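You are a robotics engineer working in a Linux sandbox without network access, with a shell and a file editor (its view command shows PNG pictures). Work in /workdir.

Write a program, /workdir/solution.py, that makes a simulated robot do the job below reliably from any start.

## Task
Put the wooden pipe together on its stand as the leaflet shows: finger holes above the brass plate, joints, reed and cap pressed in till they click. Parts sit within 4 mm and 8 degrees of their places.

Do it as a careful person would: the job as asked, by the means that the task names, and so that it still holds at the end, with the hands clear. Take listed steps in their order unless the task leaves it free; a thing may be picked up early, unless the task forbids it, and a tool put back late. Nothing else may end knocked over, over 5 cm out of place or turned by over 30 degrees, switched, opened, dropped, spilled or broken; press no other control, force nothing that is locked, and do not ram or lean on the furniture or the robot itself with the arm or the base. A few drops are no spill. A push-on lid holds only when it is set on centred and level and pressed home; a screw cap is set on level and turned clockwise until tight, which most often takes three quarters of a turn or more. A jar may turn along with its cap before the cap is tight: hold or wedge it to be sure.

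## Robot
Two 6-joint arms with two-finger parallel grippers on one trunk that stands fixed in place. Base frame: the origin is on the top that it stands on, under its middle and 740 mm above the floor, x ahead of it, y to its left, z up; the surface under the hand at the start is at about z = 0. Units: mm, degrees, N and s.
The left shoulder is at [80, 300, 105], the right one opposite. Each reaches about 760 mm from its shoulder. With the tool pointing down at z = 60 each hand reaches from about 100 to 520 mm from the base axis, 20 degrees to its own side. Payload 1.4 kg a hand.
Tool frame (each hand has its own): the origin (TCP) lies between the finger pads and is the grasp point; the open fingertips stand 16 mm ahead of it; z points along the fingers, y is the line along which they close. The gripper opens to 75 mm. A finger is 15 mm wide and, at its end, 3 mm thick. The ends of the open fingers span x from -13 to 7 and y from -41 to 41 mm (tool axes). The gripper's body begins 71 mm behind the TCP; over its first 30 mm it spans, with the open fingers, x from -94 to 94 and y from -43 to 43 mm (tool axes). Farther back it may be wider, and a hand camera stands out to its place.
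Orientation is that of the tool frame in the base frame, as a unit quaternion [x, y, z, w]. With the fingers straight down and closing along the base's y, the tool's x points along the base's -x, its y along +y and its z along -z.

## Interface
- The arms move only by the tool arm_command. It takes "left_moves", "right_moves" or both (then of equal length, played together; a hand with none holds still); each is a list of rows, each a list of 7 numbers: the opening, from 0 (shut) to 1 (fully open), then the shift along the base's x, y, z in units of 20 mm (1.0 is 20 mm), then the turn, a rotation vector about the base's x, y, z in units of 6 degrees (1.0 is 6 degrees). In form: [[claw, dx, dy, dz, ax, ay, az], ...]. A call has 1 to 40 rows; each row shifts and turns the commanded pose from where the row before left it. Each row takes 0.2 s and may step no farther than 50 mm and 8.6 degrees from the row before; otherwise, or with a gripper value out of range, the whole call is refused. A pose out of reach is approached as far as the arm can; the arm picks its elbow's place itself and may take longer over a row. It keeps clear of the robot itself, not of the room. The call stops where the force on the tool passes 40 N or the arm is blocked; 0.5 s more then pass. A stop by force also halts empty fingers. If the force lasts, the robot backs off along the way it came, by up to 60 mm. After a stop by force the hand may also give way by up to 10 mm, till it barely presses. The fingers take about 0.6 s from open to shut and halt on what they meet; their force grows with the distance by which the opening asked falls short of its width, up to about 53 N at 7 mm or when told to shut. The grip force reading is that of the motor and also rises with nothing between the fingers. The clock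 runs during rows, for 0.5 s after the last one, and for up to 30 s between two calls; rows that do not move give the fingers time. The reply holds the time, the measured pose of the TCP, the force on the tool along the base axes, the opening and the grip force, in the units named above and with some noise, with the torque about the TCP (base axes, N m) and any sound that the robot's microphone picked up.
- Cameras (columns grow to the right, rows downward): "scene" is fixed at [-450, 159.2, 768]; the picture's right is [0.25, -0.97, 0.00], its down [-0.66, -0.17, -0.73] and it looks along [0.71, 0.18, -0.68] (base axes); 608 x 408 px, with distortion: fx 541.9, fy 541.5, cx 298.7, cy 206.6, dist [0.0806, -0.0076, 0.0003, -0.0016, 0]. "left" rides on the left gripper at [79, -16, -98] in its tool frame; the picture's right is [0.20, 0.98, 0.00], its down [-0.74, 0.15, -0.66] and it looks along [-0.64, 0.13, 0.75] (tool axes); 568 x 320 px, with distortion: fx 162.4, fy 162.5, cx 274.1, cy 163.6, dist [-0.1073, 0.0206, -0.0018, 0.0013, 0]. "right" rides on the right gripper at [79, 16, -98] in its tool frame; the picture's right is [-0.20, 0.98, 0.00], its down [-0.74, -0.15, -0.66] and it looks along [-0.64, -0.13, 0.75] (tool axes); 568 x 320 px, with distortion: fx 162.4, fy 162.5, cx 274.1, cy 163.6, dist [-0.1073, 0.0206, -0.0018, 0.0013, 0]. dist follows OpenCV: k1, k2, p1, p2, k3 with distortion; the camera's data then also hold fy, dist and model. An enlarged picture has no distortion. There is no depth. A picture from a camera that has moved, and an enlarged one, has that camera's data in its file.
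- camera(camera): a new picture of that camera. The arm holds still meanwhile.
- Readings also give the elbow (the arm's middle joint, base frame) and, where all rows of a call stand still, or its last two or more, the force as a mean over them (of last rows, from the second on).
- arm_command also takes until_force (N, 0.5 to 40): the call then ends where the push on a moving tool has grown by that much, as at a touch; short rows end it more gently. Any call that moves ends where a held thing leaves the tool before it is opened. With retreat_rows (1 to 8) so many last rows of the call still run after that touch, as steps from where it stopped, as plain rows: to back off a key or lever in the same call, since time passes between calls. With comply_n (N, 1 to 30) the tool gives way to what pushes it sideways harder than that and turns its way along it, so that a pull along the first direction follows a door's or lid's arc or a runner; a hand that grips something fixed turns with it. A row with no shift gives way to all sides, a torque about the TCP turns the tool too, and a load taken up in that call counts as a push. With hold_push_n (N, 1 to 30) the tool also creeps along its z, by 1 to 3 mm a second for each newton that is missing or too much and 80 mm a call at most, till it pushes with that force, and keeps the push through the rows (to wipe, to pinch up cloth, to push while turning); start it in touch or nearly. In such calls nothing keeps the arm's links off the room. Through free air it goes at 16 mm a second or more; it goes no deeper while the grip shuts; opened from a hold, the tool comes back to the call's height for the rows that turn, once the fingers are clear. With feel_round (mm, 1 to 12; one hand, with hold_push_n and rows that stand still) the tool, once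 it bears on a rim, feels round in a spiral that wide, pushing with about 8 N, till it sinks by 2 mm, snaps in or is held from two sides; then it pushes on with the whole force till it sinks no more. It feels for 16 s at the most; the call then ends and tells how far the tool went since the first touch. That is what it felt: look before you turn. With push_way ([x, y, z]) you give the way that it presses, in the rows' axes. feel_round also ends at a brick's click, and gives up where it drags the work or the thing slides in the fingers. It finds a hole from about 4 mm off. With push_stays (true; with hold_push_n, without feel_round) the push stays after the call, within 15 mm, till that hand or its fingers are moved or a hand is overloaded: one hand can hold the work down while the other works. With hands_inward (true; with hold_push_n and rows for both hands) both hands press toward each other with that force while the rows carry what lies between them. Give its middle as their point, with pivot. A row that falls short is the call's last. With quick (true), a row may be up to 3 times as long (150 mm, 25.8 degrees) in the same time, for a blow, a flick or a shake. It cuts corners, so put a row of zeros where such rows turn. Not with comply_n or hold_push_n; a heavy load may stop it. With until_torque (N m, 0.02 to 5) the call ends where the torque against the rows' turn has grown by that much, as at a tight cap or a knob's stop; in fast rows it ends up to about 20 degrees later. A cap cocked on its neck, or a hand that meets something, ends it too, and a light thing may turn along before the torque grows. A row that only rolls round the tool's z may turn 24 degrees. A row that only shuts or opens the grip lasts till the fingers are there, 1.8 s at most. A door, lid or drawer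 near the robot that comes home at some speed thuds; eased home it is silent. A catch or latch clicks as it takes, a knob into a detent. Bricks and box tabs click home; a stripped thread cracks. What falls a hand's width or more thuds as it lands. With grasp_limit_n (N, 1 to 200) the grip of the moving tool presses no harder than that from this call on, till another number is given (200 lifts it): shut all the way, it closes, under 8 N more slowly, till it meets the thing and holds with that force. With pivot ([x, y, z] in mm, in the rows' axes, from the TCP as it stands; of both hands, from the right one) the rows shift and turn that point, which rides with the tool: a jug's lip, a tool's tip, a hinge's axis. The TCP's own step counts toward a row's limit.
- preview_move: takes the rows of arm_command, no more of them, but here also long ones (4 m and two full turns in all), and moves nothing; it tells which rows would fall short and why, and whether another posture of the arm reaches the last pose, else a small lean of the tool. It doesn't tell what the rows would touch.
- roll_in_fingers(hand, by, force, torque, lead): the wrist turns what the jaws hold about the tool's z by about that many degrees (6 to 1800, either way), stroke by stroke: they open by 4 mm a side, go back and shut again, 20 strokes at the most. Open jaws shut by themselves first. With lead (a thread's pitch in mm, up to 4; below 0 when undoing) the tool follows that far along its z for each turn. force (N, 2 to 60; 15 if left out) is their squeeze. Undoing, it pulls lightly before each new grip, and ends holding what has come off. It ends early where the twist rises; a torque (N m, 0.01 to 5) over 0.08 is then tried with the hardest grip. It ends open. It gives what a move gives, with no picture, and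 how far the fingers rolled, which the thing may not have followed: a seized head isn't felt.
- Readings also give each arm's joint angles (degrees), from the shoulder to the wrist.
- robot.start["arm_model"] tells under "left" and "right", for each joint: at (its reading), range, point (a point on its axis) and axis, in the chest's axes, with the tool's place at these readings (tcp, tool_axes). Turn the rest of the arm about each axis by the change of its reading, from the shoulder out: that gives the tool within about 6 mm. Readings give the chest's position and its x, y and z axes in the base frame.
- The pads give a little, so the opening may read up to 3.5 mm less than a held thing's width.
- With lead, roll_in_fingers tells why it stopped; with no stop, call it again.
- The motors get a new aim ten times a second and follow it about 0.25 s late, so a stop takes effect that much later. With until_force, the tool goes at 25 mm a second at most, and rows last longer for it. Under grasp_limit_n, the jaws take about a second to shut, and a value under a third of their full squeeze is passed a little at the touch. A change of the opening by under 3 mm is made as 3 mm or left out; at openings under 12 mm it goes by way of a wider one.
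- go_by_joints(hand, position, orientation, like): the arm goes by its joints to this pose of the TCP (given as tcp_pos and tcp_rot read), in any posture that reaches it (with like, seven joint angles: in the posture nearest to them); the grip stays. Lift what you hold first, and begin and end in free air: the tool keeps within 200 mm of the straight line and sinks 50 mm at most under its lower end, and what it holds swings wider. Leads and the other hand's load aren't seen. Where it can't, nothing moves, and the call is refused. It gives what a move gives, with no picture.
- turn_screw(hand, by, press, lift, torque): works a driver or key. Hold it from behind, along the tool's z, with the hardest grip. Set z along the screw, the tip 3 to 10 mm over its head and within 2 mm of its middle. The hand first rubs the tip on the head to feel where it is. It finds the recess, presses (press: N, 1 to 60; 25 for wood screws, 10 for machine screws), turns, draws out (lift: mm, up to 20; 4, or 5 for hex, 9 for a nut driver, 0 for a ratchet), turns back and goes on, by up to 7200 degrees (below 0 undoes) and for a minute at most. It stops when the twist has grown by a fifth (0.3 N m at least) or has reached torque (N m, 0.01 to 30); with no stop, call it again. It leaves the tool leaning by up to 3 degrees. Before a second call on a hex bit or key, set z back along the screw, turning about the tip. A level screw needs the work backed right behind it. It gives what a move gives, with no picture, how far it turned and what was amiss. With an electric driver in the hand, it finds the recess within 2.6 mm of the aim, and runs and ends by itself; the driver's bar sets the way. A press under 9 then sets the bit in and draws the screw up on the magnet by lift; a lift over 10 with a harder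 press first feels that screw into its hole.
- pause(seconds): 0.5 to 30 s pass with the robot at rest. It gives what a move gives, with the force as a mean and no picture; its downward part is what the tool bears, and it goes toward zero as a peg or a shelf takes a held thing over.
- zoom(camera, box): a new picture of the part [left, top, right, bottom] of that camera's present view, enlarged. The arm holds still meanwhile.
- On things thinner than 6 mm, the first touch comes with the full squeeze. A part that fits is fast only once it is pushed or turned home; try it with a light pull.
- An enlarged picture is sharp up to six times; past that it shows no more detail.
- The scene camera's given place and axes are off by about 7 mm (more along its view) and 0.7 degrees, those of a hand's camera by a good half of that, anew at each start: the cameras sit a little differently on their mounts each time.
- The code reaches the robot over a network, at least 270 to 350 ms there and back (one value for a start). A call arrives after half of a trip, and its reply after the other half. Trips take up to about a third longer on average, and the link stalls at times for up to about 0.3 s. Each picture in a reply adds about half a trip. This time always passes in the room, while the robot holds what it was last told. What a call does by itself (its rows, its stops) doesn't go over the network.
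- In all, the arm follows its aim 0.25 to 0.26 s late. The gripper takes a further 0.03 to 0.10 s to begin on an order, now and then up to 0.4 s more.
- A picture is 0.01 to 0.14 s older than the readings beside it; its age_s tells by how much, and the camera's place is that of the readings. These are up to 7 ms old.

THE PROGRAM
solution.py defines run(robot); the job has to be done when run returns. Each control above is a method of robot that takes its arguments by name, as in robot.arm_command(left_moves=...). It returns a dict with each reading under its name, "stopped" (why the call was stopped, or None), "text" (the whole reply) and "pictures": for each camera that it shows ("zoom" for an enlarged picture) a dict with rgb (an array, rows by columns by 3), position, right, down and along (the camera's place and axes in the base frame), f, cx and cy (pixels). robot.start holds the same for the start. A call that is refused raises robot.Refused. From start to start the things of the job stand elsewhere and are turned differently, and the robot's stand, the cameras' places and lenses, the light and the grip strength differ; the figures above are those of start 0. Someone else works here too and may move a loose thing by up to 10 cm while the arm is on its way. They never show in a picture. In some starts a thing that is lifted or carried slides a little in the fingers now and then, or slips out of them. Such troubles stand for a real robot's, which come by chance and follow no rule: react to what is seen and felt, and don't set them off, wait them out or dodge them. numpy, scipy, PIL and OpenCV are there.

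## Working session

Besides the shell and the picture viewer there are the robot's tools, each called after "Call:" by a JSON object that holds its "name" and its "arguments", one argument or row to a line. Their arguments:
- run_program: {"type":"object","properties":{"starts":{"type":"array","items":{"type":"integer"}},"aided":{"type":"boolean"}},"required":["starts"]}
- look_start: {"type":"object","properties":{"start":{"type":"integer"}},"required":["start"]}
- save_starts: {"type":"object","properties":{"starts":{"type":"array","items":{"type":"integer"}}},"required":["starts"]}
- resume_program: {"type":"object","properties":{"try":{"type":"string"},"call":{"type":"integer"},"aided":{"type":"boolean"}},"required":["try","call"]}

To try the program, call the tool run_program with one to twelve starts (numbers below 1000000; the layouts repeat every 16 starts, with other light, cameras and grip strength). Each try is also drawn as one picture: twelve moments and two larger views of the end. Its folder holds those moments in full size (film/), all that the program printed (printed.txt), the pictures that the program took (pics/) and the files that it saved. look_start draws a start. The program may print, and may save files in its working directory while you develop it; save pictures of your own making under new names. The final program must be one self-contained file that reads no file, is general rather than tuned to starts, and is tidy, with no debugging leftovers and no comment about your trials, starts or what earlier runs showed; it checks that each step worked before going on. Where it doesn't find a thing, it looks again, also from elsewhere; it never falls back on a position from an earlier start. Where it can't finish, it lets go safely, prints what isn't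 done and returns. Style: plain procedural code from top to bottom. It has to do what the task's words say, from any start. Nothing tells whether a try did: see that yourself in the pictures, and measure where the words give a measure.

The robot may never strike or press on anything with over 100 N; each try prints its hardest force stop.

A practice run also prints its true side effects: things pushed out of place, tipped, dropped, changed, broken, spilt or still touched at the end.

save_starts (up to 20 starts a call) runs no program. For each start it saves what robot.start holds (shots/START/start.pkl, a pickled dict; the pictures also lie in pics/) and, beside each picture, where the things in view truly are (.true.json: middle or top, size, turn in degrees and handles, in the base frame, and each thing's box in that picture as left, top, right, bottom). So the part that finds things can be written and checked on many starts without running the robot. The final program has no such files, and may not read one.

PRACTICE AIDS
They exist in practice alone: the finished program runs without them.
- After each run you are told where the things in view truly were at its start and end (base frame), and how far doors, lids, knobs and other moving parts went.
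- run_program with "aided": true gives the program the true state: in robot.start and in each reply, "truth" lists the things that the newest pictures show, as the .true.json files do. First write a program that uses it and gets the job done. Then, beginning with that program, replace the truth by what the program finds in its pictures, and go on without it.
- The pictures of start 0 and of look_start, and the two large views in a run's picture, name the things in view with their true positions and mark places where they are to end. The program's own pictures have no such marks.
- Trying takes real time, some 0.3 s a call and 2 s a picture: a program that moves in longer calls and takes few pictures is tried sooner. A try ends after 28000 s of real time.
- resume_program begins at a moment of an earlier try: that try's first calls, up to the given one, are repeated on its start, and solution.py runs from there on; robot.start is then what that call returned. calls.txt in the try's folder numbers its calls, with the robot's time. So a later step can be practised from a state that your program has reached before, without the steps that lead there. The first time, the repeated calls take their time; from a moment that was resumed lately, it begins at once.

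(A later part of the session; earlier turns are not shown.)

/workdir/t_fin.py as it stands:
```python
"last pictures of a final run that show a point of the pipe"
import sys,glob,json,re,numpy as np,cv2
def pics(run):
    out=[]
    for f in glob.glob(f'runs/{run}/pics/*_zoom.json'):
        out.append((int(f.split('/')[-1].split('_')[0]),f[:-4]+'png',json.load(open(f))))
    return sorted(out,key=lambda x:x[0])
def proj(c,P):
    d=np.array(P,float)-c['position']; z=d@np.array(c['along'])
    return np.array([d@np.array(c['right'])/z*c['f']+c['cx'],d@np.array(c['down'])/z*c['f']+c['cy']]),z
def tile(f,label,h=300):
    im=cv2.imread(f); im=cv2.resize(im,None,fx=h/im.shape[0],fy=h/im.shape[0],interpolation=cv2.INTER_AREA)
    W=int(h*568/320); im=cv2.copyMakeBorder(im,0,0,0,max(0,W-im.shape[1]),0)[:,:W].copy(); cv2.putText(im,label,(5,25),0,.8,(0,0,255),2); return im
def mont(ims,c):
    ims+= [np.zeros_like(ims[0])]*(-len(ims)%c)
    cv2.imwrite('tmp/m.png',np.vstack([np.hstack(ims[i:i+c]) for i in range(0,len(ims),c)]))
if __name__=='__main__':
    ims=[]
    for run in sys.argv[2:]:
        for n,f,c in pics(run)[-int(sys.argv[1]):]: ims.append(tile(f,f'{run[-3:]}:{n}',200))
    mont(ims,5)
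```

View /workdir/tmp/m.png

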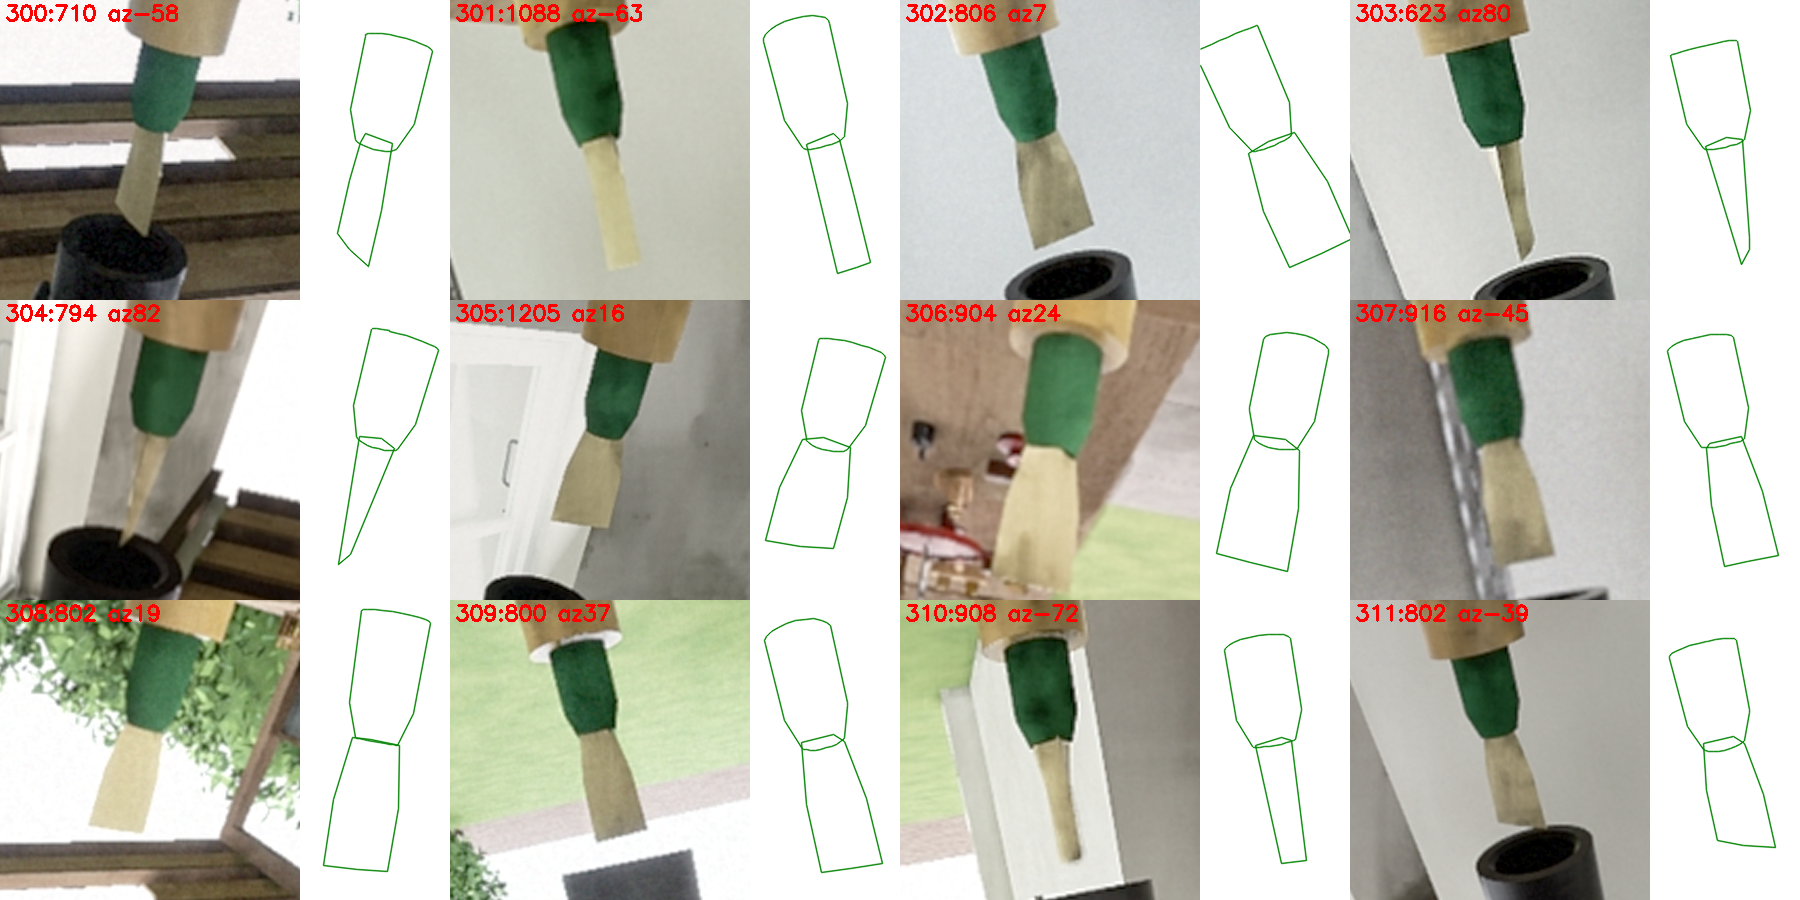

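Call:
{"name": "run_program", "arguments": {
  "starts": [312,313,314,315,316,317,318,319,320,321,322,323],
  "aided": false
}}

```text
start 312: the program ran to its end; ended at 1231 s after 817 calls; force stops 0; side effects: none; picture: runs/033_start312/film.png
truly, at the start (base frame, mm): pipe stand middle [299.0, -243.0, 34.0], turned 28.0 degrees; pipe bell middle [201.0, -113.0, 32.0], turned -172.0 degrees; wide ferrule middle [148.0, -184.0, 6.0], turned 116.0 degrees; narrow ferrule middle [355.0, -99.0, 6.0], turned -47.0 degrees; thick pipe joint middle [197.0, -354.0, 15.0], turned 101.0 degrees; slim pipe joint middle [379.0, -453.0, 61.0], turned -78.0 degrees; cane reed middle [422.0, -493.0, 33.0], turned -43.0 degrees; reed cap middle [313.0, -575.0, 12.0], turned 156.0 degrees; joint rack middle [379.0, -453.0, 12.0], turned -43.0 degrees; leaflet middle [560.0, -63.0, 133.0], turned -44.0 degrees
truly, at the end (base frame, mm): pipe stand middle [300.0, -243.0, 34.0], turned 28.0 degrees; pipe bell middle [299.0, -243.0, 56.0], turned -135.0 degrees; wide ferrule middle [299.0, -243.0, 82.0], turned -174.0 degrees; narrow ferrule middle [299.0, -243.0, 172.0], turned -66.0 degrees; thick pipe joint middle [299.0, -243.0, 125.0], turned 27.0 degrees; slim pipe joint middle [298.0, -243.0, 215.0], turned 29.0 degrees; reed cap middle [298.0, -243.0, 283.0], turned 180.0 degrees; leaflet middle [560.0, -63.0, 133.0], turned -44.0 degrees; joint rack middle [378.0, -454.0, 12.0], turned -43.0 degrees
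The pipe is together.

start 313: the program ran to its end; ended at 1268 s after 861 calls; force stops 0; side effects: none; picture: runs/033_start313/film.png
truly, at the start (base frame, mm): pipe stand middle [277.0, -254.0, 34.0], turned 155.0 degrees; pipe bell middle [202.0, -112.0, 32.0], turned -83.0 degrees; wide ferrule middle [137.0, -226.0, 6.0], turned 33.0 degrees; narrow ferrule middle [76.0, -82.0, 6.0], turned -136.0 degrees; thick pipe joint middle [336.0, -591.0, 15.0], turned -140.0 degrees; slim pipe joint middle [496.0, -382.0, 61.0], turned -110.0 degrees; cane reed middle [511.0, -438.0, 33.0], turned -75.0 degrees; reed cap middle [19.0, -128.0, 12.0], turned -39.0 degrees; joint rack middle [496.0, -382.0, 12.0], turned -75.0 degrees; leaflet middle [500.0, -123.0, 133.0], turned -47.0 degrees
truly, at the end (base frame, mm): pipe stand middle [316.0, -248.0, 34.0], turned 158.0 degrees; pipe bell middle [315.0, -247.0, 56.0], turned -147.0 degrees; wide ferrule middle [316.0, -248.0, 82.0], turned 169.0 degrees; narrow ferrule middle [316.0, -249.0, 172.0], turned 105.0 degrees; thick pipe joint middle [316.0, -248.0, 125.0], turned 158.0 degrees; slim pipe joint middle [316.0, -249.0, 215.0], turned 158.0 degrees; reed cap middle [317.0, -250.0, 283.0], turned 161.0 degrees; joint rack middle [498.0, -382.0, 12.0], turned -75.0 degrees; leaflet middle [500.0, -123.0, 133.0], turned -47.0 degrees
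The pipe is together.

start 314: the program ran to its end; ended at 1469 s after 1035 calls; force stops 0; side effects: none; picture: runs/033_start314/film.png
truly, at the start (base frame, mm): pipe stand middle [416.0, -286.0, 34.0], turned 42.0 degrees; pipe bell middle [217.0, -183.0, 32.0], turned -12.0 degrees; wide ferrule middle [86.0, -117.0, 6.0], turned 56.0 degrees; narrow ferrule middle [208.0, -341.0, 6.0], turned -37.0 degrees; thick pipe joint middle [465.0, -659.0, 15.0], turned -20.0 degrees; slim pipe joint middle [497.0, -456.0, 61.0], turned -72.0 degrees; cane reed middle [543.0, -491.0, 33.0], turned -37.0 degrees; reed cap middle [362.0, -466.0, 12.0], turned -137.0 degrees; joint rack middle [497.0, -456.0, 12.0], turned -37.0 degrees; leaflet middle [534.0, -92.0, 133.0], turned -47.0 degrees
truly, at the end (base frame, mm): pipe stand middle [417.0, -286.0, 34.0], turned 42.0 degrees; pipe bell middle [417.0, -286.0, 56.0], turned -61.0 degrees; wide ferrule middle [416.0, -286.0, 82.0], turned -152.0 degrees; narrow ferrule middle [416.0, -286.0, 172.0], turned 37.0 degrees; thick pipe joint middle [416.0, -286.0, 125.0], turned 40.0 degrees; slim pipe joint middle [417.0, -287.0, 215.0], turned 41.0 degrees; cane reed middle [418.0, -288.0, 277.0], turned 41.0 degrees; reed cap middle [418.0, -288.0, 283.0], turned -151.0 degrees; joint rack middle [498.0, -456.0, 12.0], turned -36.0 degrees; leaflet middle [534.0, -92.0, 133.0], turned -47.0 degrees
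The pipe is together.

start 315: the program crashed; ended at 337 s after 217 calls; force stops 0; side effects: bb lower is still touched; picture: runs/033_start315/film.png
truly, at the start (base frame, mm): pipe stand middle [312.0, -284.0, 34.0], turned -49.0 degrees; pipe bell middle [260.0, -458.0, 32.0], turned -112.0 degrees; wide ferrule middle [155.0, -102.0, 6.0], turned -134.0 degrees; narrow ferrule middle [188.0, -312.0, 6.0], turned 113.0 degrees; thick pipe joint middle [606.0, -427.0, 15.0], turned 114.0 degrees; slim pipe joint middle [448.0, -529.0, 61.0], turned -87.0 degrees; cane reed middle [484.0, -574.0, 33.0], turned -52.0 degrees; reed cap middle [349.0, -546.0, 12.0], turned 132.0 degrees; joint rack middle [448.0, -529.0, 12.0], turned -52.0 degrees; leaflet middle [449.0, -70.0, 133.0], turned -60.0 degrees
truly, at the end (base frame, mm): pipe stand middle [312.0, -284.0, 34.0], turned -49.0 degrees; pipe bell middle [311.0, -283.0, 56.0], turned -71.0 degrees; wide ferrule middle [312.0, -284.0, 82.0], turned 53.0 degrees; narrow ferrule middle [188.0, -312.0, 6.0], turned 113.0 degrees; thick pipe joint middle [607.0, -425.0, 54.0], turned 47.0 degrees; slim pipe joint middle [448.0, -529.0, 61.0], turned -87.0 degrees; cane reed middle [484.0, -574.0, 33.0], turned -52.0 degrees; reed cap middle [349.0, -546.0, 12.0], turned 132.0 degrees; joint rack middle [448.0, -529.0, 12.0], turned -52.0 degrees; leaflet middle [449.0, -70.0, 133.0], turned -60.0 degrees
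Traceback (most recent call last):
  File "solution.py", line 2136, in run
    while undone and fit_part(w, undone[0]):
                     ~~~~~~~~^^^^^^^^^^^^^^
  File "solution.py", line 2007, in fit_part
    fetch(w, name)
    ~~~~~^^^^^^^^^
  File "solution.py", line 1993, in fetch
    bring(w, name, plan)
    ~~~~~^^^^^^^^^^^^^^^
  File "solution.py", line 1754, in bring
    if in_hand(w, name):
       ~~~~~~~^^^^^^^^^
  File "solution.py", line 1490, in in_hand
    if holding(w) and check(w, [name]):
                      ~~~~~^^^^^^^^^^^
  File "solution.py", line 1326, in check
    seen |= {other for other in ([name] if points is None else names) if recheck(w, pic, other)}
                                                                         ~~~~~~~^^^^^^^^^^^^^^^
  File "solution.py", line 1301, in recheck
    near, far = fit_outline(w, pic, name, expected, spread), loose_fit(w, pic, name, spot.pose)
                ~~~~~~~~~~~^^^^^^^^^^^^^^^^^^^^^^^^^^^^^^^^
  File "solution.py", line 615, in fit_outline
    points, directions, share = shown_edges(w, pic, name, seen)
                                ~~~~~~~~~~~^^^^^^^^^^^^^^^^^^^^
  File "solution.py", line 562, in shown_edges
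    points, directions = outline(name, inverse(seen)[:3, 3], step)
                         ~~~~~~~^^^^^^^^^^^^^^^^^^^^^^^^^^^^^^^^^^
  File "solution.py", line 469, in outline
    edges += lathe_edges(solid["profile"], eye, step)
             ~~~~~~~~~~~^^^^^^^^^^^^^^^^^^^^^^^^^^^^^
  File "solution.py", line 455, in lathe_edges
    rim = ring(r, h, max(8, int(2 * np.pi * r / step)))
                            ~~~^^^^^^^^^^^^^^^^^^^^^^
ValueError: cannot convert float NaN to integer

start 316: the program ran to its end; ended at 1183 s after 746 calls; force stops 0; side effects: none; picture: runs/033_start316/film.png
truly, at the start (base frame, mm): pipe stand middle [302.0, 512.0, 34.0], turned 35.0 degrees; pipe bell middle [543.0, 454.0, 32.0], turned -10.0 degrees; wide ferrule middle [211.0, 362.0, 6.0], turned -91.0 degrees; narrow ferrule middle [218.0, 439.0, 6.0], turned -131.0 degrees; thick pipe joint middle [331.0, 294.0, 15.0], turned 117.0 degrees; slim pipe joint middle [202.0, 89.0, 61.0], turned -140.0 degrees; cane reed middle [186.0, 33.0, 33.0], turned -105.0 degrees; reed cap middle [64.0, 138.0, 12.0], turned -115.0 degrees; joint rack middle [202.0, 89.0, 12.0], turned -105.0 degrees
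truly, at the end (base frame, mm): pipe stand middle [302.0, 512.0, 34.0], turned 35.0 degrees; pipe bell middle [302.0, 512.0, 56.0], turned 175.0 degrees; wide ferrule middle [303.0, 512.0, 82.0], turned 53.0 degrees; narrow ferrule middle [302.0, 511.0, 172.0], turned -154.0 degrees; thick pipe joint middle [302.0, 512.0, 125.0], turned 35.0 degrees; slim pipe joint middle [303.0, 512.0, 215.0], turned 35.0 degrees; reed cap middle [303.0, 512.0, 283.0], turned 164.0 degrees; joint rack middle [202.0, 90.0, 12.0], turned -105.0 degrees; leaflet middle [592.0, 162.0, 133.0], turned -149.0 degrees
The cap slipped out of the fingers.
The cap slipped out of the fingers.
The pipe is together.

start 317: the program ran to its end; ended at 1968 s after 1380 calls; force stops 0; side effects: none; picture: runs/033_start317/film.png
truly, at the start (base frame, mm): pipe stand middle [239.0, -344.0, 34.0], turned -33.0 degrees; pipe bell middle [148.0, -59.0, 32.0], turned 134.0 degrees; wide ferrule middle [172.0, -143.0, 6.0], turned 162.0 degrees; narrow ferrule middle [132.0, -419.0, 6.0], turned 96.0 degrees; thick pipe joint middle [395.0, -313.0, 15.0], turned -12.0 degrees; slim pipe joint middle [531.0, -512.0, 61.0], turned -90.0 degrees; cane reed middle [564.0, -560.0, 33.0], turned -55.0 degrees; reed cap middle [386.0, -612.0, 12.0], turned 38.0 degrees; leaflet middle [470.0, -91.0, 133.0], turned -54.0 degrees; joint rack middle [531.0, -512.0, 12.0], turned -55.0 degrees
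truly, at the end (base frame, mm): pipe stand middle [263.0, -426.0, 34.0], turned -32.0 degrees; pipe bell middle [262.0, -426.0, 56.0], turned -120.0 degrees; wide ferrule middle [263.0, -426.0, 82.0], turned -60.0 degrees; narrow ferrule middle [261.0, -426.0, 172.0], turned 86.0 degrees; thick pipe joint middle [262.0, -426.0, 125.0], turned -34.0 degrees; slim pipe joint middle [163.0, -226.0, 12.0], turned -13.0 degrees; cane reed middle [564.0, -560.0, 33.0], turned -55.0 degrees; reed cap middle [386.0, -612.0, 12.0], turned 38.0 degrees; leaflet middle [470.0, -91.0, 133.0], turned -54.0 degrees
Not done: slim joint, reed, cap.

start 318: the program ran to its end; ended at 1289 s after 811 calls; force stops 0; side effects: none; picture: runs/033_start318/film.png
truly, at the start (base frame, mm): pipe stand middle [277.0, -123.0, 34.0], turned 94.0 degrees; pipe bell middle [94.0, -68.0, 32.0], turned -125.0 degrees; wide ferrule middle [251.0, -316.0, 6.0], turned -153.0 degrees; narrow ferrule middle [141.0, -241.0, 6.0], turned 40.0 degrees; thick pipe joint middle [371.0, -267.0, 15.0], turned 102.0 degrees; slim pipe joint middle [266.0, -487.0, 61.0], turned -96.0 degrees; cane reed middle [295.0, -537.0, 33.0], turned -61.0 degrees; reed cap middle [194.0, -222.0, 12.0], turned 139.0 degrees; joint rack middle [266.0, -487.0, 12.0], turned -61.0 degrees; leaflet middle [476.0, -16.0, 133.0], turned -46.0 degrees
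truly, at the end (base frame, mm): pipe stand middle [277.0, -123.0, 34.0], turned 94.0 degrees; pipe bell middle [277.0, -123.0, 56.0], turned 77.0 degrees; wide ferrule middle [277.0, -123.0, 82.0], turned -171.0 degrees; narrow ferrule middle [278.0, -124.0, 172.0], turned 0.0 degrees; thick pipe joint middle [277.0, -124.0, 125.0], turned 95.0 degrees; slim pipe joint middle [278.0, -124.0, 215.0], turned 97.0 degrees; reed cap middle [279.0, -124.0, 283.0], turned -118.0 degrees; leaflet middle [476.0, -16.0, 133.0], turned -46.0 degrees; joint rack middle [266.0, -487.0, 12.0], turned -61.0 degrees
The pipe is together.

start 319: the program ran to its end; ended at 1355 s after 920 calls; force stops 0; side effects: none; picture: runs/033_start319/film.png
truly, at the start (base frame, mm): pipe stand middle [380.0, -294.0, 34.0], turned 4.0 degrees; pipe bell middle [273.0, -69.0, 32.0], turned -86.0 degrees; wide ferrule middle [191.0, -181.0, 6.0], turned -36.0 degrees; narrow ferrule middle [163.0, -245.0, 6.0], turned -36.0 degrees; thick pipe joint middle [402.0, -611.0, 15.0], turned 13.0 degrees; slim pipe joint middle [497.0, -447.0, 61.0], turned -99.0 degrees; cane reed middle [522.0, -500.0, 33.0], turned -64.0 degrees; reed cap middle [289.0, -491.0, 12.0], turned 64.0 degrees; joint rack middle [497.0, -447.0, 12.0], turned -64.0 degrees
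truly, at the end (base frame, mm): pipe stand middle [380.0, -294.0, 34.0], turned 4.0 degrees; pipe bell middle [380.0, -295.0, 56.0], turned -118.0 degrees; wide ferrule middle [380.0, -295.0, 82.0], turned -72.0 degrees; narrow ferrule middle [379.0, -295.0, 172.0], turned -100.0 degrees; thick pipe joint middle [380.0, -295.0, 125.0], turned 5.0 degrees; slim pipe joint middle [379.0, -294.0, 215.0], turned 5.0 degrees; reed cap middle [379.0, -293.0, 283.0], turned 179.0 degrees; joint rack middle [498.0, -448.0, 12.0], turned -64.0 degrees
The pipe is together.

start 320: the program ran to its end; ended at 1584 s after 1011 calls; force stops 0; side effects: none; picture: runs/033_start320/film.png
truly, at the start (base frame, mm): pipe stand middle [430.0, 289.0, 34.0], turned 40.0 degrees; pipe bell middle [302.0, 468.0, 32.0], turned -152.0 degrees; wide ferrule middle [255.0, 394.0, 6.0], turned -4.0 degrees; narrow ferrule middle [210.0, 272.0, 6.0], turned 60.0 degrees; thick pipe joint middle [327.0, 345.0, 15.0], turned -47.0 degrees; slim pipe joint middle [88.0, 158.0, 61.0], turned 173.0 degrees; cane reed middle [37.0, 131.0, 33.0], turned -152.0 degrees; reed cap middle [310.0, 110.0, 12.0], turned -37.0 degrees; leaflet middle [549.0, 69.0, 133.0], turned -137.0 degrees; joint rack middle [88.0, 158.0, 12.0], turned -152.0 degrees
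truly, at the end (base frame, mm): pipe stand middle [430.0, 289.0, 34.0], turned 40.0 degrees; pipe bell middle [430.0, 288.0, 56.0], turned 125.0 degrees; wide ferrule middle [430.0, 287.0, 82.0], turned -65.0 degrees; narrow ferrule middle [431.0, 286.0, 172.0], turned 119.0 degrees; thick pipe joint middle [430.0, 287.0, 125.0], turned 33.0 degrees; slim pipe joint middle [430.0, 287.0, 215.0], turned 32.0 degrees; reed cap middle [429.0, 289.0, 283.0], turned -158.0 degrees; leaflet middle [549.0, 69.0, 133.0], turned -137.0 degrees
The reed slipped out of the fingers.
The pipe is together.

start 321: the program ran to its end; ended at 1159 s after 743 calls; force stops 0; side effects: none; picture: runs/033_start321/film.png
truly, at the start (base frame, mm): pipe stand middle [402.0, 575.0, 34.0], turned 90.0 degrees; pipe bell middle [368.0, 230.0, 32.0], turned -168.0 degrees; wide ferrule middle [572.0, 417.0, 6.0], turned 179.0 degrees; narrow ferrule middle [145.0, 347.0, 6.0], turned -37.0 degrees; thick pipe joint middle [236.0, 436.0, 15.0], turned 35.0 degrees; slim pipe joint middle [138.0, 113.0, 61.0], turned -147.0 degrees; reed cap middle [237.0, 293.0, 12.0], turned -134.0 degrees; leaflet middle [524.0, 63.0, 133.0], turned -138.0 degrees; joint rack middle [138.0, 113.0, 12.0], turned -112.0 degrees
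truly, at the end (base frame, mm): pipe stand middle [402.0, 575.0, 34.0], turned 90.0 degrees; pipe bell middle [402.0, 576.0, 56.0], turned 102.0 degrees; wide ferrule middle [401.0, 576.0, 82.0], turned 70.0 degrees; narrow ferrule middle [402.0, 577.0, 172.0], turned 60.0 degrees; thick pipe joint middle [402.0, 576.0, 125.0], turned 90.0 degrees; slim pipe joint middle [402.0, 576.0, 215.0], turned 90.0 degrees; reed cap middle [401.0, 577.0, 283.0], turned -145.0 degrees; leaflet middle [524.0, 63.0, 133.0], turned -138.0 degrees; joint rack middle [138.0, 113.0, 12.0], turned -113.0 degrees
The pipe is together.

start 322: the program ran to its end; ended at 1547 s after 954 calls; force stops 0; side effects: none; picture: runs/033_start322/film.png
truly, at the start (base frame, mm): pipe stand middle [388.0, 554.0, 34.0], turned 116.0 degrees; pipe bell middle [550.0, 459.0, 32.0], turned -20.0 degrees; wide ferrule middle [571.0, 596.0, 6.0], turned -138.0 degrees; narrow ferrule middle [312.0, 202.0, 6.0], turned -99.0 degrees; thick pipe joint middle [290.0, 420.0, 15.0], turned -110.0 degrees; slim pipe joint middle [135.0, 110.0, 61.0], turned -179.0 degrees; cane reed middle [88.0, 76.0, 33.0], turned -144.0 degrees; reed cap middle [223.0, 392.0, 12.0], turned -126.0 degrees; leaflet middle [453.0, 61.0, 133.0], turned -124.0 degrees; joint rack middle [135.0, 110.0, 12.0], turned -144.0 degrees
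truly, at the end (base frame, mm): pipe stand middle [388.0, 554.0, 34.0], turned 116.0 degrees; pipe bell middle [387.0, 553.0, 56.0], turned -114.0 degrees; wide ferrule middle [387.0, 553.0, 82.0], turned 97.0 degrees; narrow ferrule middle [387.0, 553.0, 172.0], turned -40.0 degrees; thick pipe joint middle [387.0, 553.0, 125.0], turned 114.0 degrees; slim pipe joint middle [387.0, 553.0, 215.0], turned 114.0 degrees; reed cap middle [387.0, 554.0, 283.0], turned -125.0 degrees; leaflet middle [453.0, 61.0, 133.0], turned -124.0 degrees; joint rack middle [135.0, 110.0, 12.0], turned -144.0 degrees
The pipe is together.

start 323: the program ran to its end; ended at 1340 s after 816 calls; force stops 0; side effects: none; picture: runs/033_start323/film.png
truly, at the start (base frame, mm): pipe stand middle [228.0, -342.0, 34.0], turned 116.0 degrees; pipe bell middle [317.0, -223.0, 32.0], turned 18.0 degrees; wide ferrule middle [65.0, -137.0, 6.0], turned -154.0 degrees; narrow ferrule middle [71.0, 48.0, 6.0], turned -19.0 degrees; thick pipe joint middle [372.0, -577.0, 15.0], turned -137.0 degrees; slim pipe joint middle [448.0, -406.0, 61.0], turned -43.0 degrees; cane reed middle [506.0, -414.0, 33.0], turned -8.0 degrees; reed cap middle [204.0, -181.0, 12.0], turned 30.0 degrees; leaflet middle [415.0, -14.0, 133.0], turned -34.0 degrees; joint rack middle [448.0, -406.0, 12.0], turned -8.0 degrees
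truly, at the end (base frame, mm): pipe stand middle [264.0, -360.0, 34.0], turned 116.0 degrees; pipe bell middle [265.0, -360.0, 56.0], turned -52.0 degrees; wide ferrule middle [265.0, -360.0, 82.0], turned 86.0 degrees; narrow ferrule middle [266.0, -361.0, 172.0], turned 84.0 degrees; thick pipe joint middle [265.0, -360.0, 125.0], turned 115.0 degrees; slim pipe joint middle [266.0, -360.0, 215.0], turned 114.0 degrees; reed cap middle [266.0, -359.0, 283.0], turned -179.0 degrees; leaflet middle [415.0, -14.0, 133.0], turned -34.0 degrees; joint rack middle [447.0, -407.0, 12.0], turned -8.0 degrees
The pipe is together.
```

```bash
cd /workdir && python3 t_fin.py 30 033_start320 && tail -90 runs/033_start320/calls.txt | awk '{printf "%s:%s ",$1,substr($4,1,3)} END{print ""}'
```

```text
922:zoo 923:pre 924:arm 925:zoo 926:arm 927:pre 928:arm 929:zoo 930:arm 931:arm 932:arm 933:arm 934:arm 935:arm 936:arm 937:arm 938:arm 939:arm 940:arm 941:arm 942:arm 943:arm 944:arm 945:arm 946:arm 947:arm 948:arm 949:pre 950:arm 951:zoo 952:pre 953:arm 954:zoo 955:arm 956:pre 957:arm 958:zoo 959:zoo 960:arm 961:arm 962:arm 963:arm 964:arm 965:arm 966:arm 967:arm 968:arm 969:arm 970:arm 971:arm 972:arm 973:arm 974:arm 975:pre 976:arm 977:zoo 978:pre 979:arm 980:zoo 981:arm 982:pre 983:arm 984:zoo 985:zoo 986:arm 987:arm 988:arm 989:arm 990:arm 991:arm 992:arm 993:arm 994:arm 995:arm 996:arm 997:arm 998:arm 999:arm 1000:arm 1001:arm 1002:arm 1003:arm 1004:pre 1005:arm 1006:zoo 1007:pre 1008:arm 1009:zoo 1010:pre 1011:arm 
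```

View /workdir/tmp/m.png

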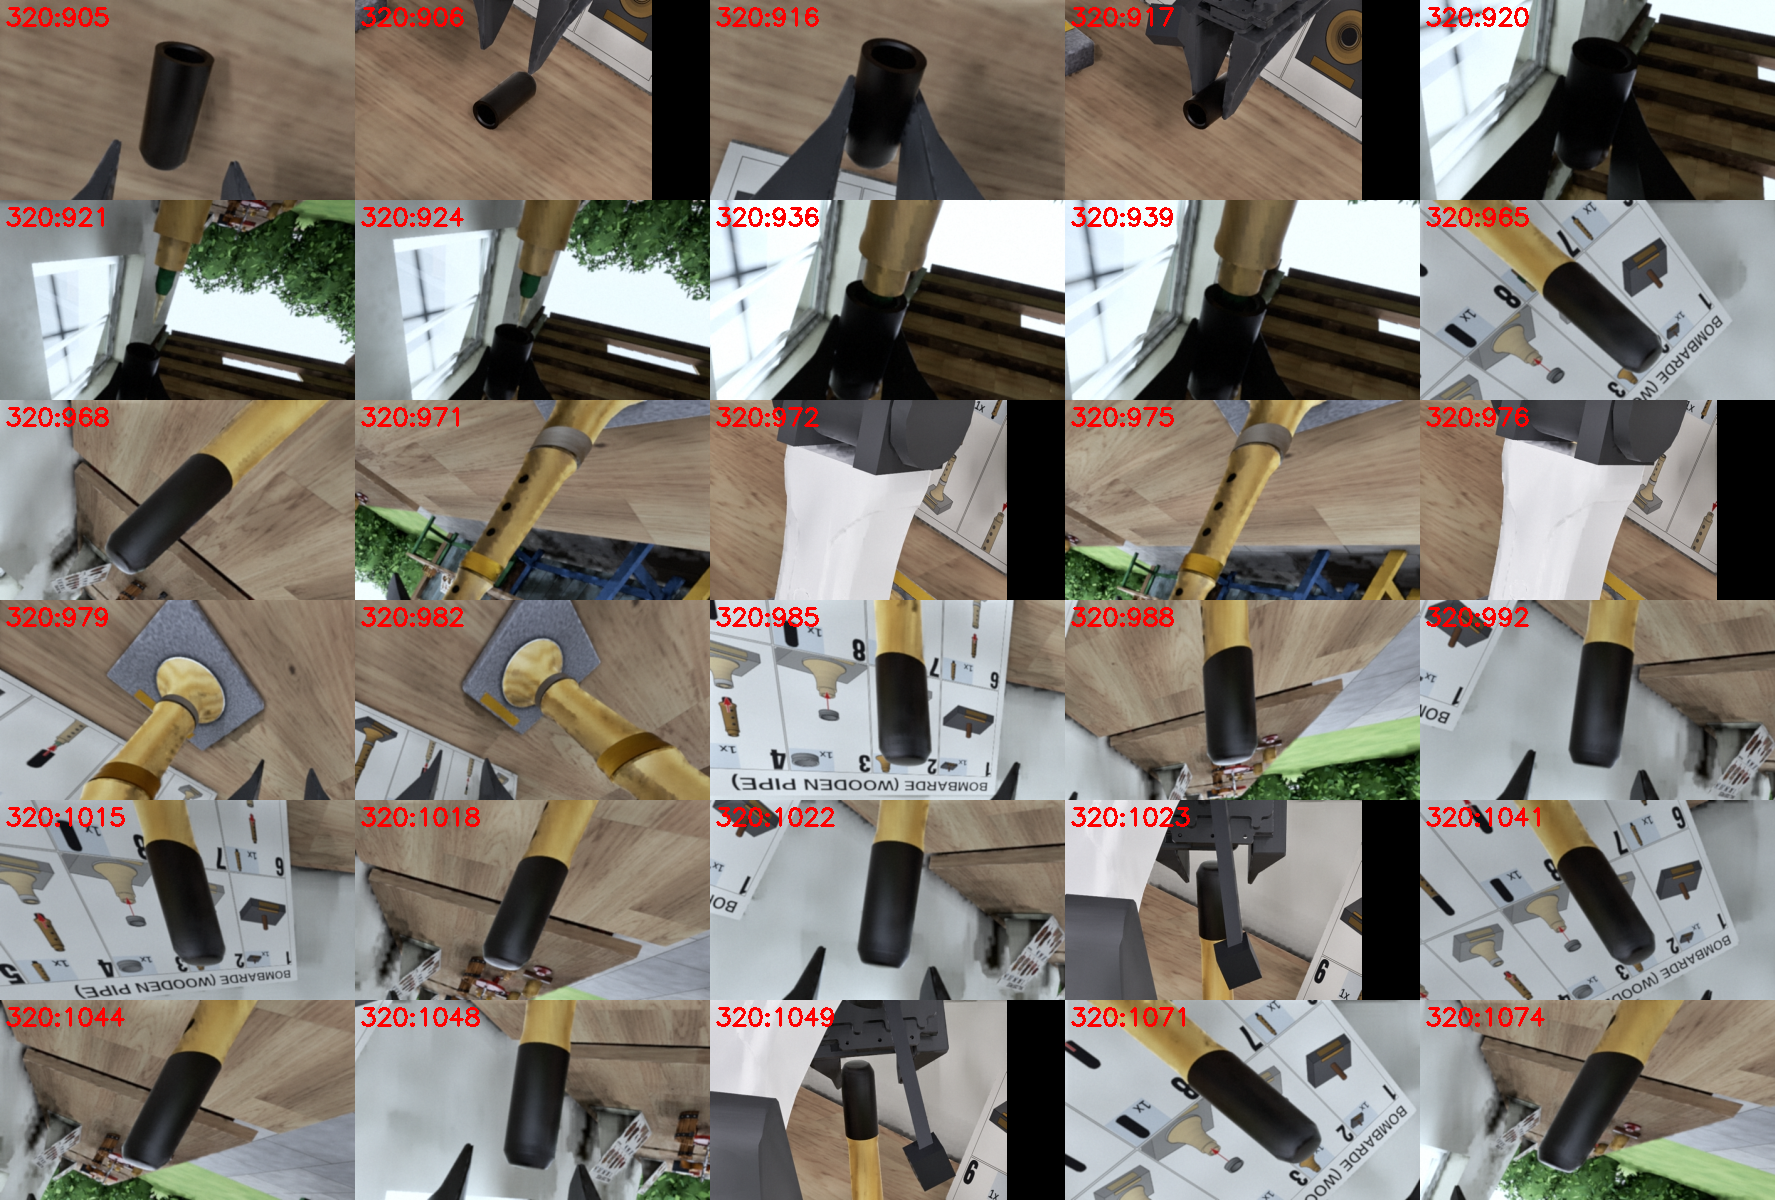

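View /workdir/runs/033_start317/film.png

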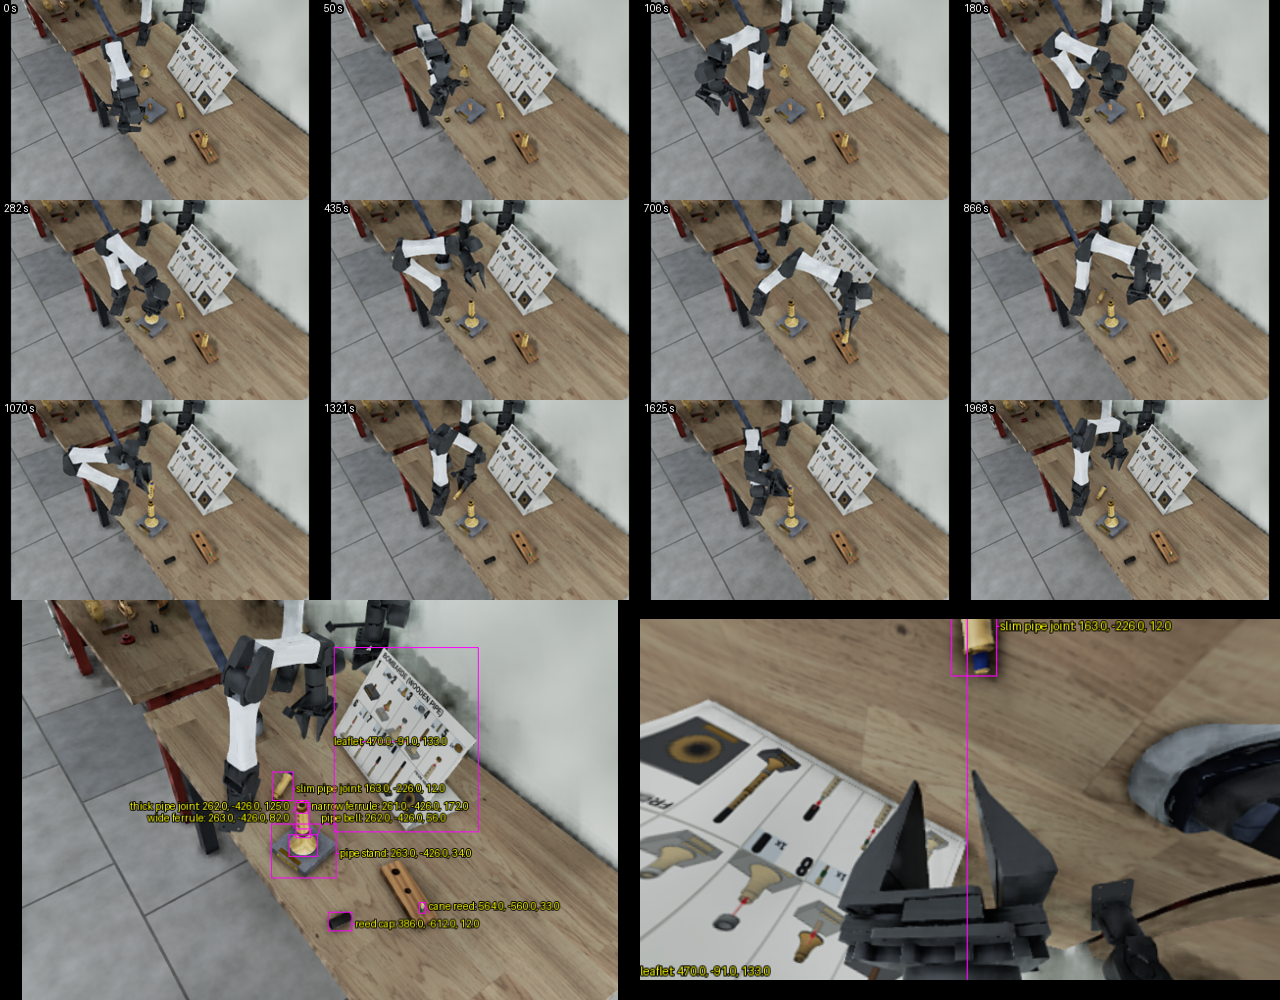

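```bash
cd /workdir && cat > t_fin5.py <<'E'
from t_fin import *
run=sys.argv[1]; lo,hi=map(int,sys.argv[2].split('-')); step=int(sys.argv[3]) if len(sys.argv)>3 else 1
P=[p for p in pics(run) if lo<=p[0]<=hi][::step]
mont([tile(f,str(n),150) for n,f,c in P[:56]],7); print(len(P))
E
python3 t_fin5.py 033_start317 490-720; awk '$2>690 && $2<720' runs/033_start317/calls.txt | head -3; awk '$2>860 && $2<870' runs/033_start317/calls.txt | head -2; ls runs/033_start317/pics | sort -n | tail -1
```

```text
74
439 690.2 s zoom
440 691.8 s arm_command
441 693.6 s arm_command
554 860.5 s preview_move
555 863.2 s arm_command
1437_zoom.png
```

View /workdir/tmp/m.png

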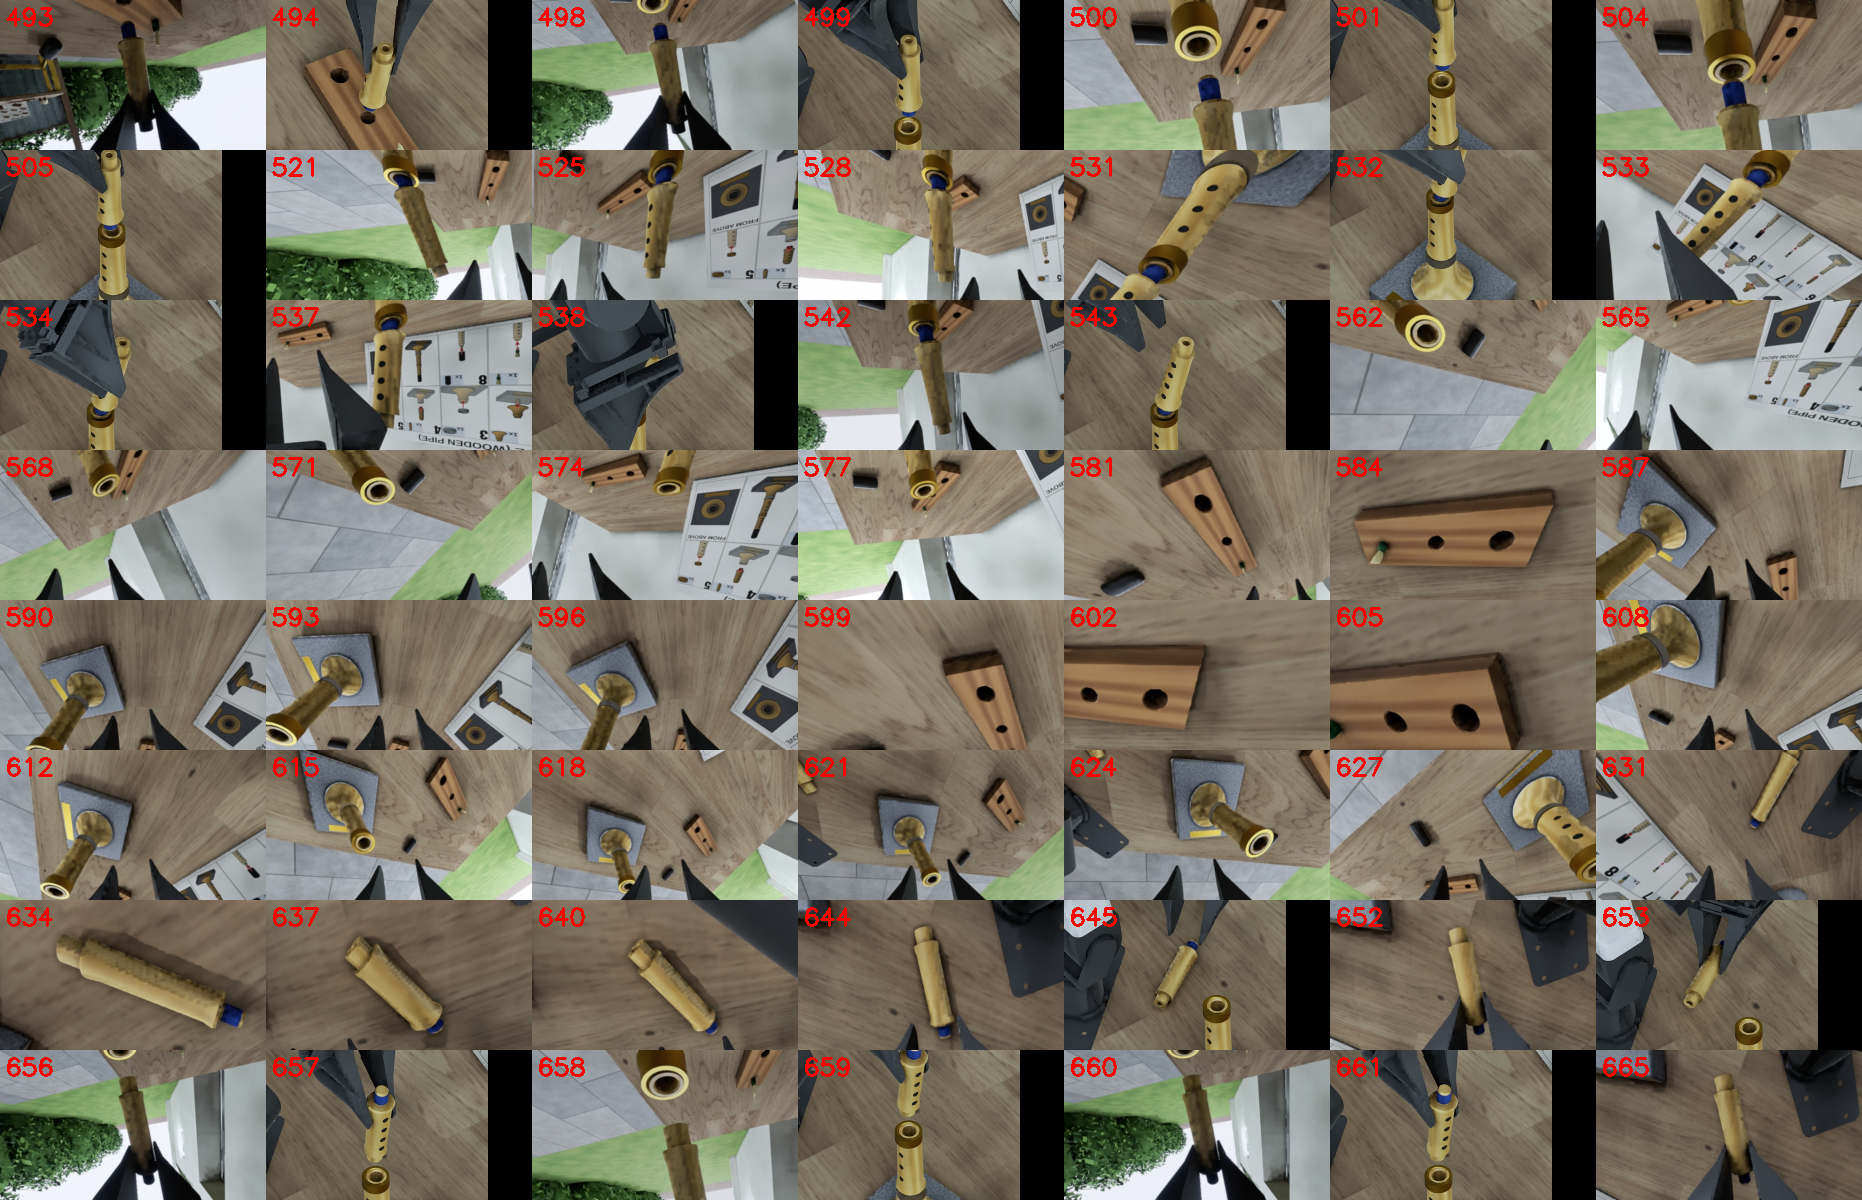

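```bash
cd /workdir && sed -n 1,32p src/b_shapes.py | cut -c1-150; grep -n "def colour_match" -A22 src/g_find.py src/e_picture.py | cut -d- -f3- | cut -c1-150; for r in 026_start49 030_start81 027_start66 030_start83 027_start70 030_start86 030_start73 027_start60 027_start61 027_start63 030_start72 030_start84 030_start77 027_start67; do awk -v r=$r '/press_home\(slim/{f=1; printf "%s: ", r} f&&/bear /{gsub(/\[|\]/," "); printf "%s/%s ", $7,$14} f&&/snap/{printf "SNAP "} f&&/eased/{print ""; f=0}' runs/$r/trace.txt; done; sed -n '470,510p' runs/033_start317/calls.txt | awk '{printf "%s:%s:%s ",$1,$2,substr($4,1,3)} END{print ""}'
```

```text
# ---------------------------------------------------------------- the things

def lathe(*profile):
    """A turned solid, from its (radius, height) profile, walked anticlockwise."""
    profile = np.array(profile, float)
    walls = ConvexHull(np.r_[profile, profile * [-1, 1]]).equations
    return {"profile": profile, "walls": walls[walls[:, 0] > -1e-6]}


def block(corners):
    """A convex solid. A ridge holds its two ends and the planes that meet in it."""
    hull = ConvexHull(np.array(corners, float))
    planes = hull.equations
    ridges = [np.r_[hull.points[np.delete(triangle, k)].ravel(), planes[i], planes[j]]
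              for i, triangle in enumerate(hull.simplices) for k, j in enumerate(hull.neighbors[i])
              if j > i and planes[i, :3] @ planes[j, :3] < 0.9999]
    return {"planes": np.unique(planes.round(6), axis=0), "ridges": np.array(ridges)}


def mirrored(*corners):
    return [(i * x, j * y, z) for x, y, z in corners for i in (1, -1) for j in (1, -1)]


def slab(x, y, height, bevel):
    levels = [(bevel, bevel, 0), (0, bevel, bevel), (bevel, 0, bevel)]
    levels += [(u, v, height - h) for u, v, h in levels]
    return block(mirrored(*[(x - u, y - v, h) for u, v, h in levels]))


def mark(*corners):
    """The border of a patch on a top face."""
    return {"border": np.array(corners + corners[:1], float)}
src/g_find.py:39:def colour_match(pic, name, seen, mask=1):
    """How well a pose has the thing's colours inside and the table's around it."""
    form, maps = SHAPES[name], colour_maps(pic)

    def mean(image, points):
        return sample(image * mask, pixels(pic, carry(seen, points))).mean(-1)

    colour, points = form.paint[0]
    match = mean(maps[colour], points) * (0.4 + 0.6 * mean(maps["table"] * (1 - maps[colour]), form.halo)
                                          - 0.4 * mean(maps[colour], form.halo))
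    for colour, points in form.paint[1:]:
        match = match * (0.6 + 0.4 * mean(maps[colour], points))
    return match


def proposals(w, pic, name, rest, centre, radius, mask):
    """The few poses within radius of centre at which the colours fit best."""
    form, to_camera = SHAPES[name], inverse(camera_of(w, pic.joints, pic.by_hand))
    colour, points = form.paint[0]
    anchor = carry(rest, points[len(points) // 2:])[0]
    step, far = np.clip(form.size / 12, 2.5, 15), radius + form.size
    places = patch(*(np.arange(c - far, c + far, step) for c in centre[:2]), anchor[2])
    places = places[sample(colour_maps(pic)[colour] * mask, pixels(pic, carry(to_camera, places))) > 0.5]
026_start49: 0.9/4.4 2.0/7.0 -3.8/3.6 -4.2/11.2 -4.6/14.0 -7.9/14.0 SNAP -11.7/16.2 
030_start81: 0.1/3.3 -1.8/5.1 -6.7/3.5 -6.9/9.6 -9.5/11.0 SNAP -9.9/16.3 
027_start66: 1.6/6.0 -1.3/5.4 -3.8/6.7 -4.2/12.1 -4.9/13.1 SNAP -8.6/14.0 
030_start83: 0.3/4.7 -1.5/4.5 -4.6/8.0 -6.1/11.9 -6.6/15.4 -9.7/14.8 SNAP -11.0/21.4 
027_start70: 1.9/5.5 -0.0/3.7 -2.4/9.2 -3.9/10.5 -3.2/16.8 -4.7/16.8 -6.9/18.9 -11.0/19.5 SNAP -13.4/23.2 
030_start86: 0.5/2.8 0.2/5.9 -3.4/7.7 -6.5/9.3 -4.9/16.5 -5.5/17.1 SNAP -10.2/17.0 
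030_start73: -0.1/2.9 -1.5/6.6 -7.0/7.2 -6.8/13.4 -7.4/14.8 -10.1/15.6 -8.7/21.6 SNAP -13.7/19.3 
027_start60: 0.1/2.0 -3.3/4.7 -3.5/8.9 -6.3/9.7 -9.2/11.5 SNAP -11.1/16.0 
027_start61: 1.0/4.1 -1.9/5.2 -3.9/7.4 -4.9/11.0 SNAP -8.7/11.7 
027_start63: 0.3/2.1 -2.8/2.5 -3.7/7.4 -4.7/10.9 -7.1/12.3 SNAP -9.7/15.4 
030_start72: 2.9/5.2 -1.1/4.2 -0.3/10.0 -2.0/9.8 SNAP -2.9/14.8 
030_start84: -0.0/3.5 0.8/8.0 0.4/9.0 -0.4/11.2 -0.2/15.6 -2.2/16.8 SNAP -5.3/19.1 
030_start77: 0.8/4.7 0.2/6.0 -0.1/9.5 -1.8/11.1 SNAP -5.2/12.1 
027_start67: 0.8/4.8 -0.5/3.4 0.4/9.7 -1.4/10.5 -4.0/11.2 SNAP -6.3/15.9 
470:731.2:arm 471:734.1:pau 472:734.4:zoo 473:735.3:pre 474:739.0:arm 475:739.4:zoo 476:740.2:pre 477:742.6:arm 478:742.9:zoo 479:743.9:pre 480:747.1:arm 481:747.4:zoo 482:748.1:zoo 483:748.8:zoo 484:749.6:zoo 485:750.4:pre 486:753.1:arm 487:753.4:zoo 488:754.1:zoo 489:755.9:arm 490:756.5:pre 491:759.3:arm 492:759.7:zoo 493:760.4:zoo 494:761.9:arm 495:763.9:arm 496:765.3:arm 497:766.7:arm 498:768.4:arm 499:770.0:arm 500:771.9:arm 501:773.3:arm 502:774.7:arm 503:776.2:arm 504:777.6:arm 505:779.1:arm 506:785.5:arm 507:787.0:arm 508:789.4:arm 509:789.9:pre 510:793.8:arm 
```

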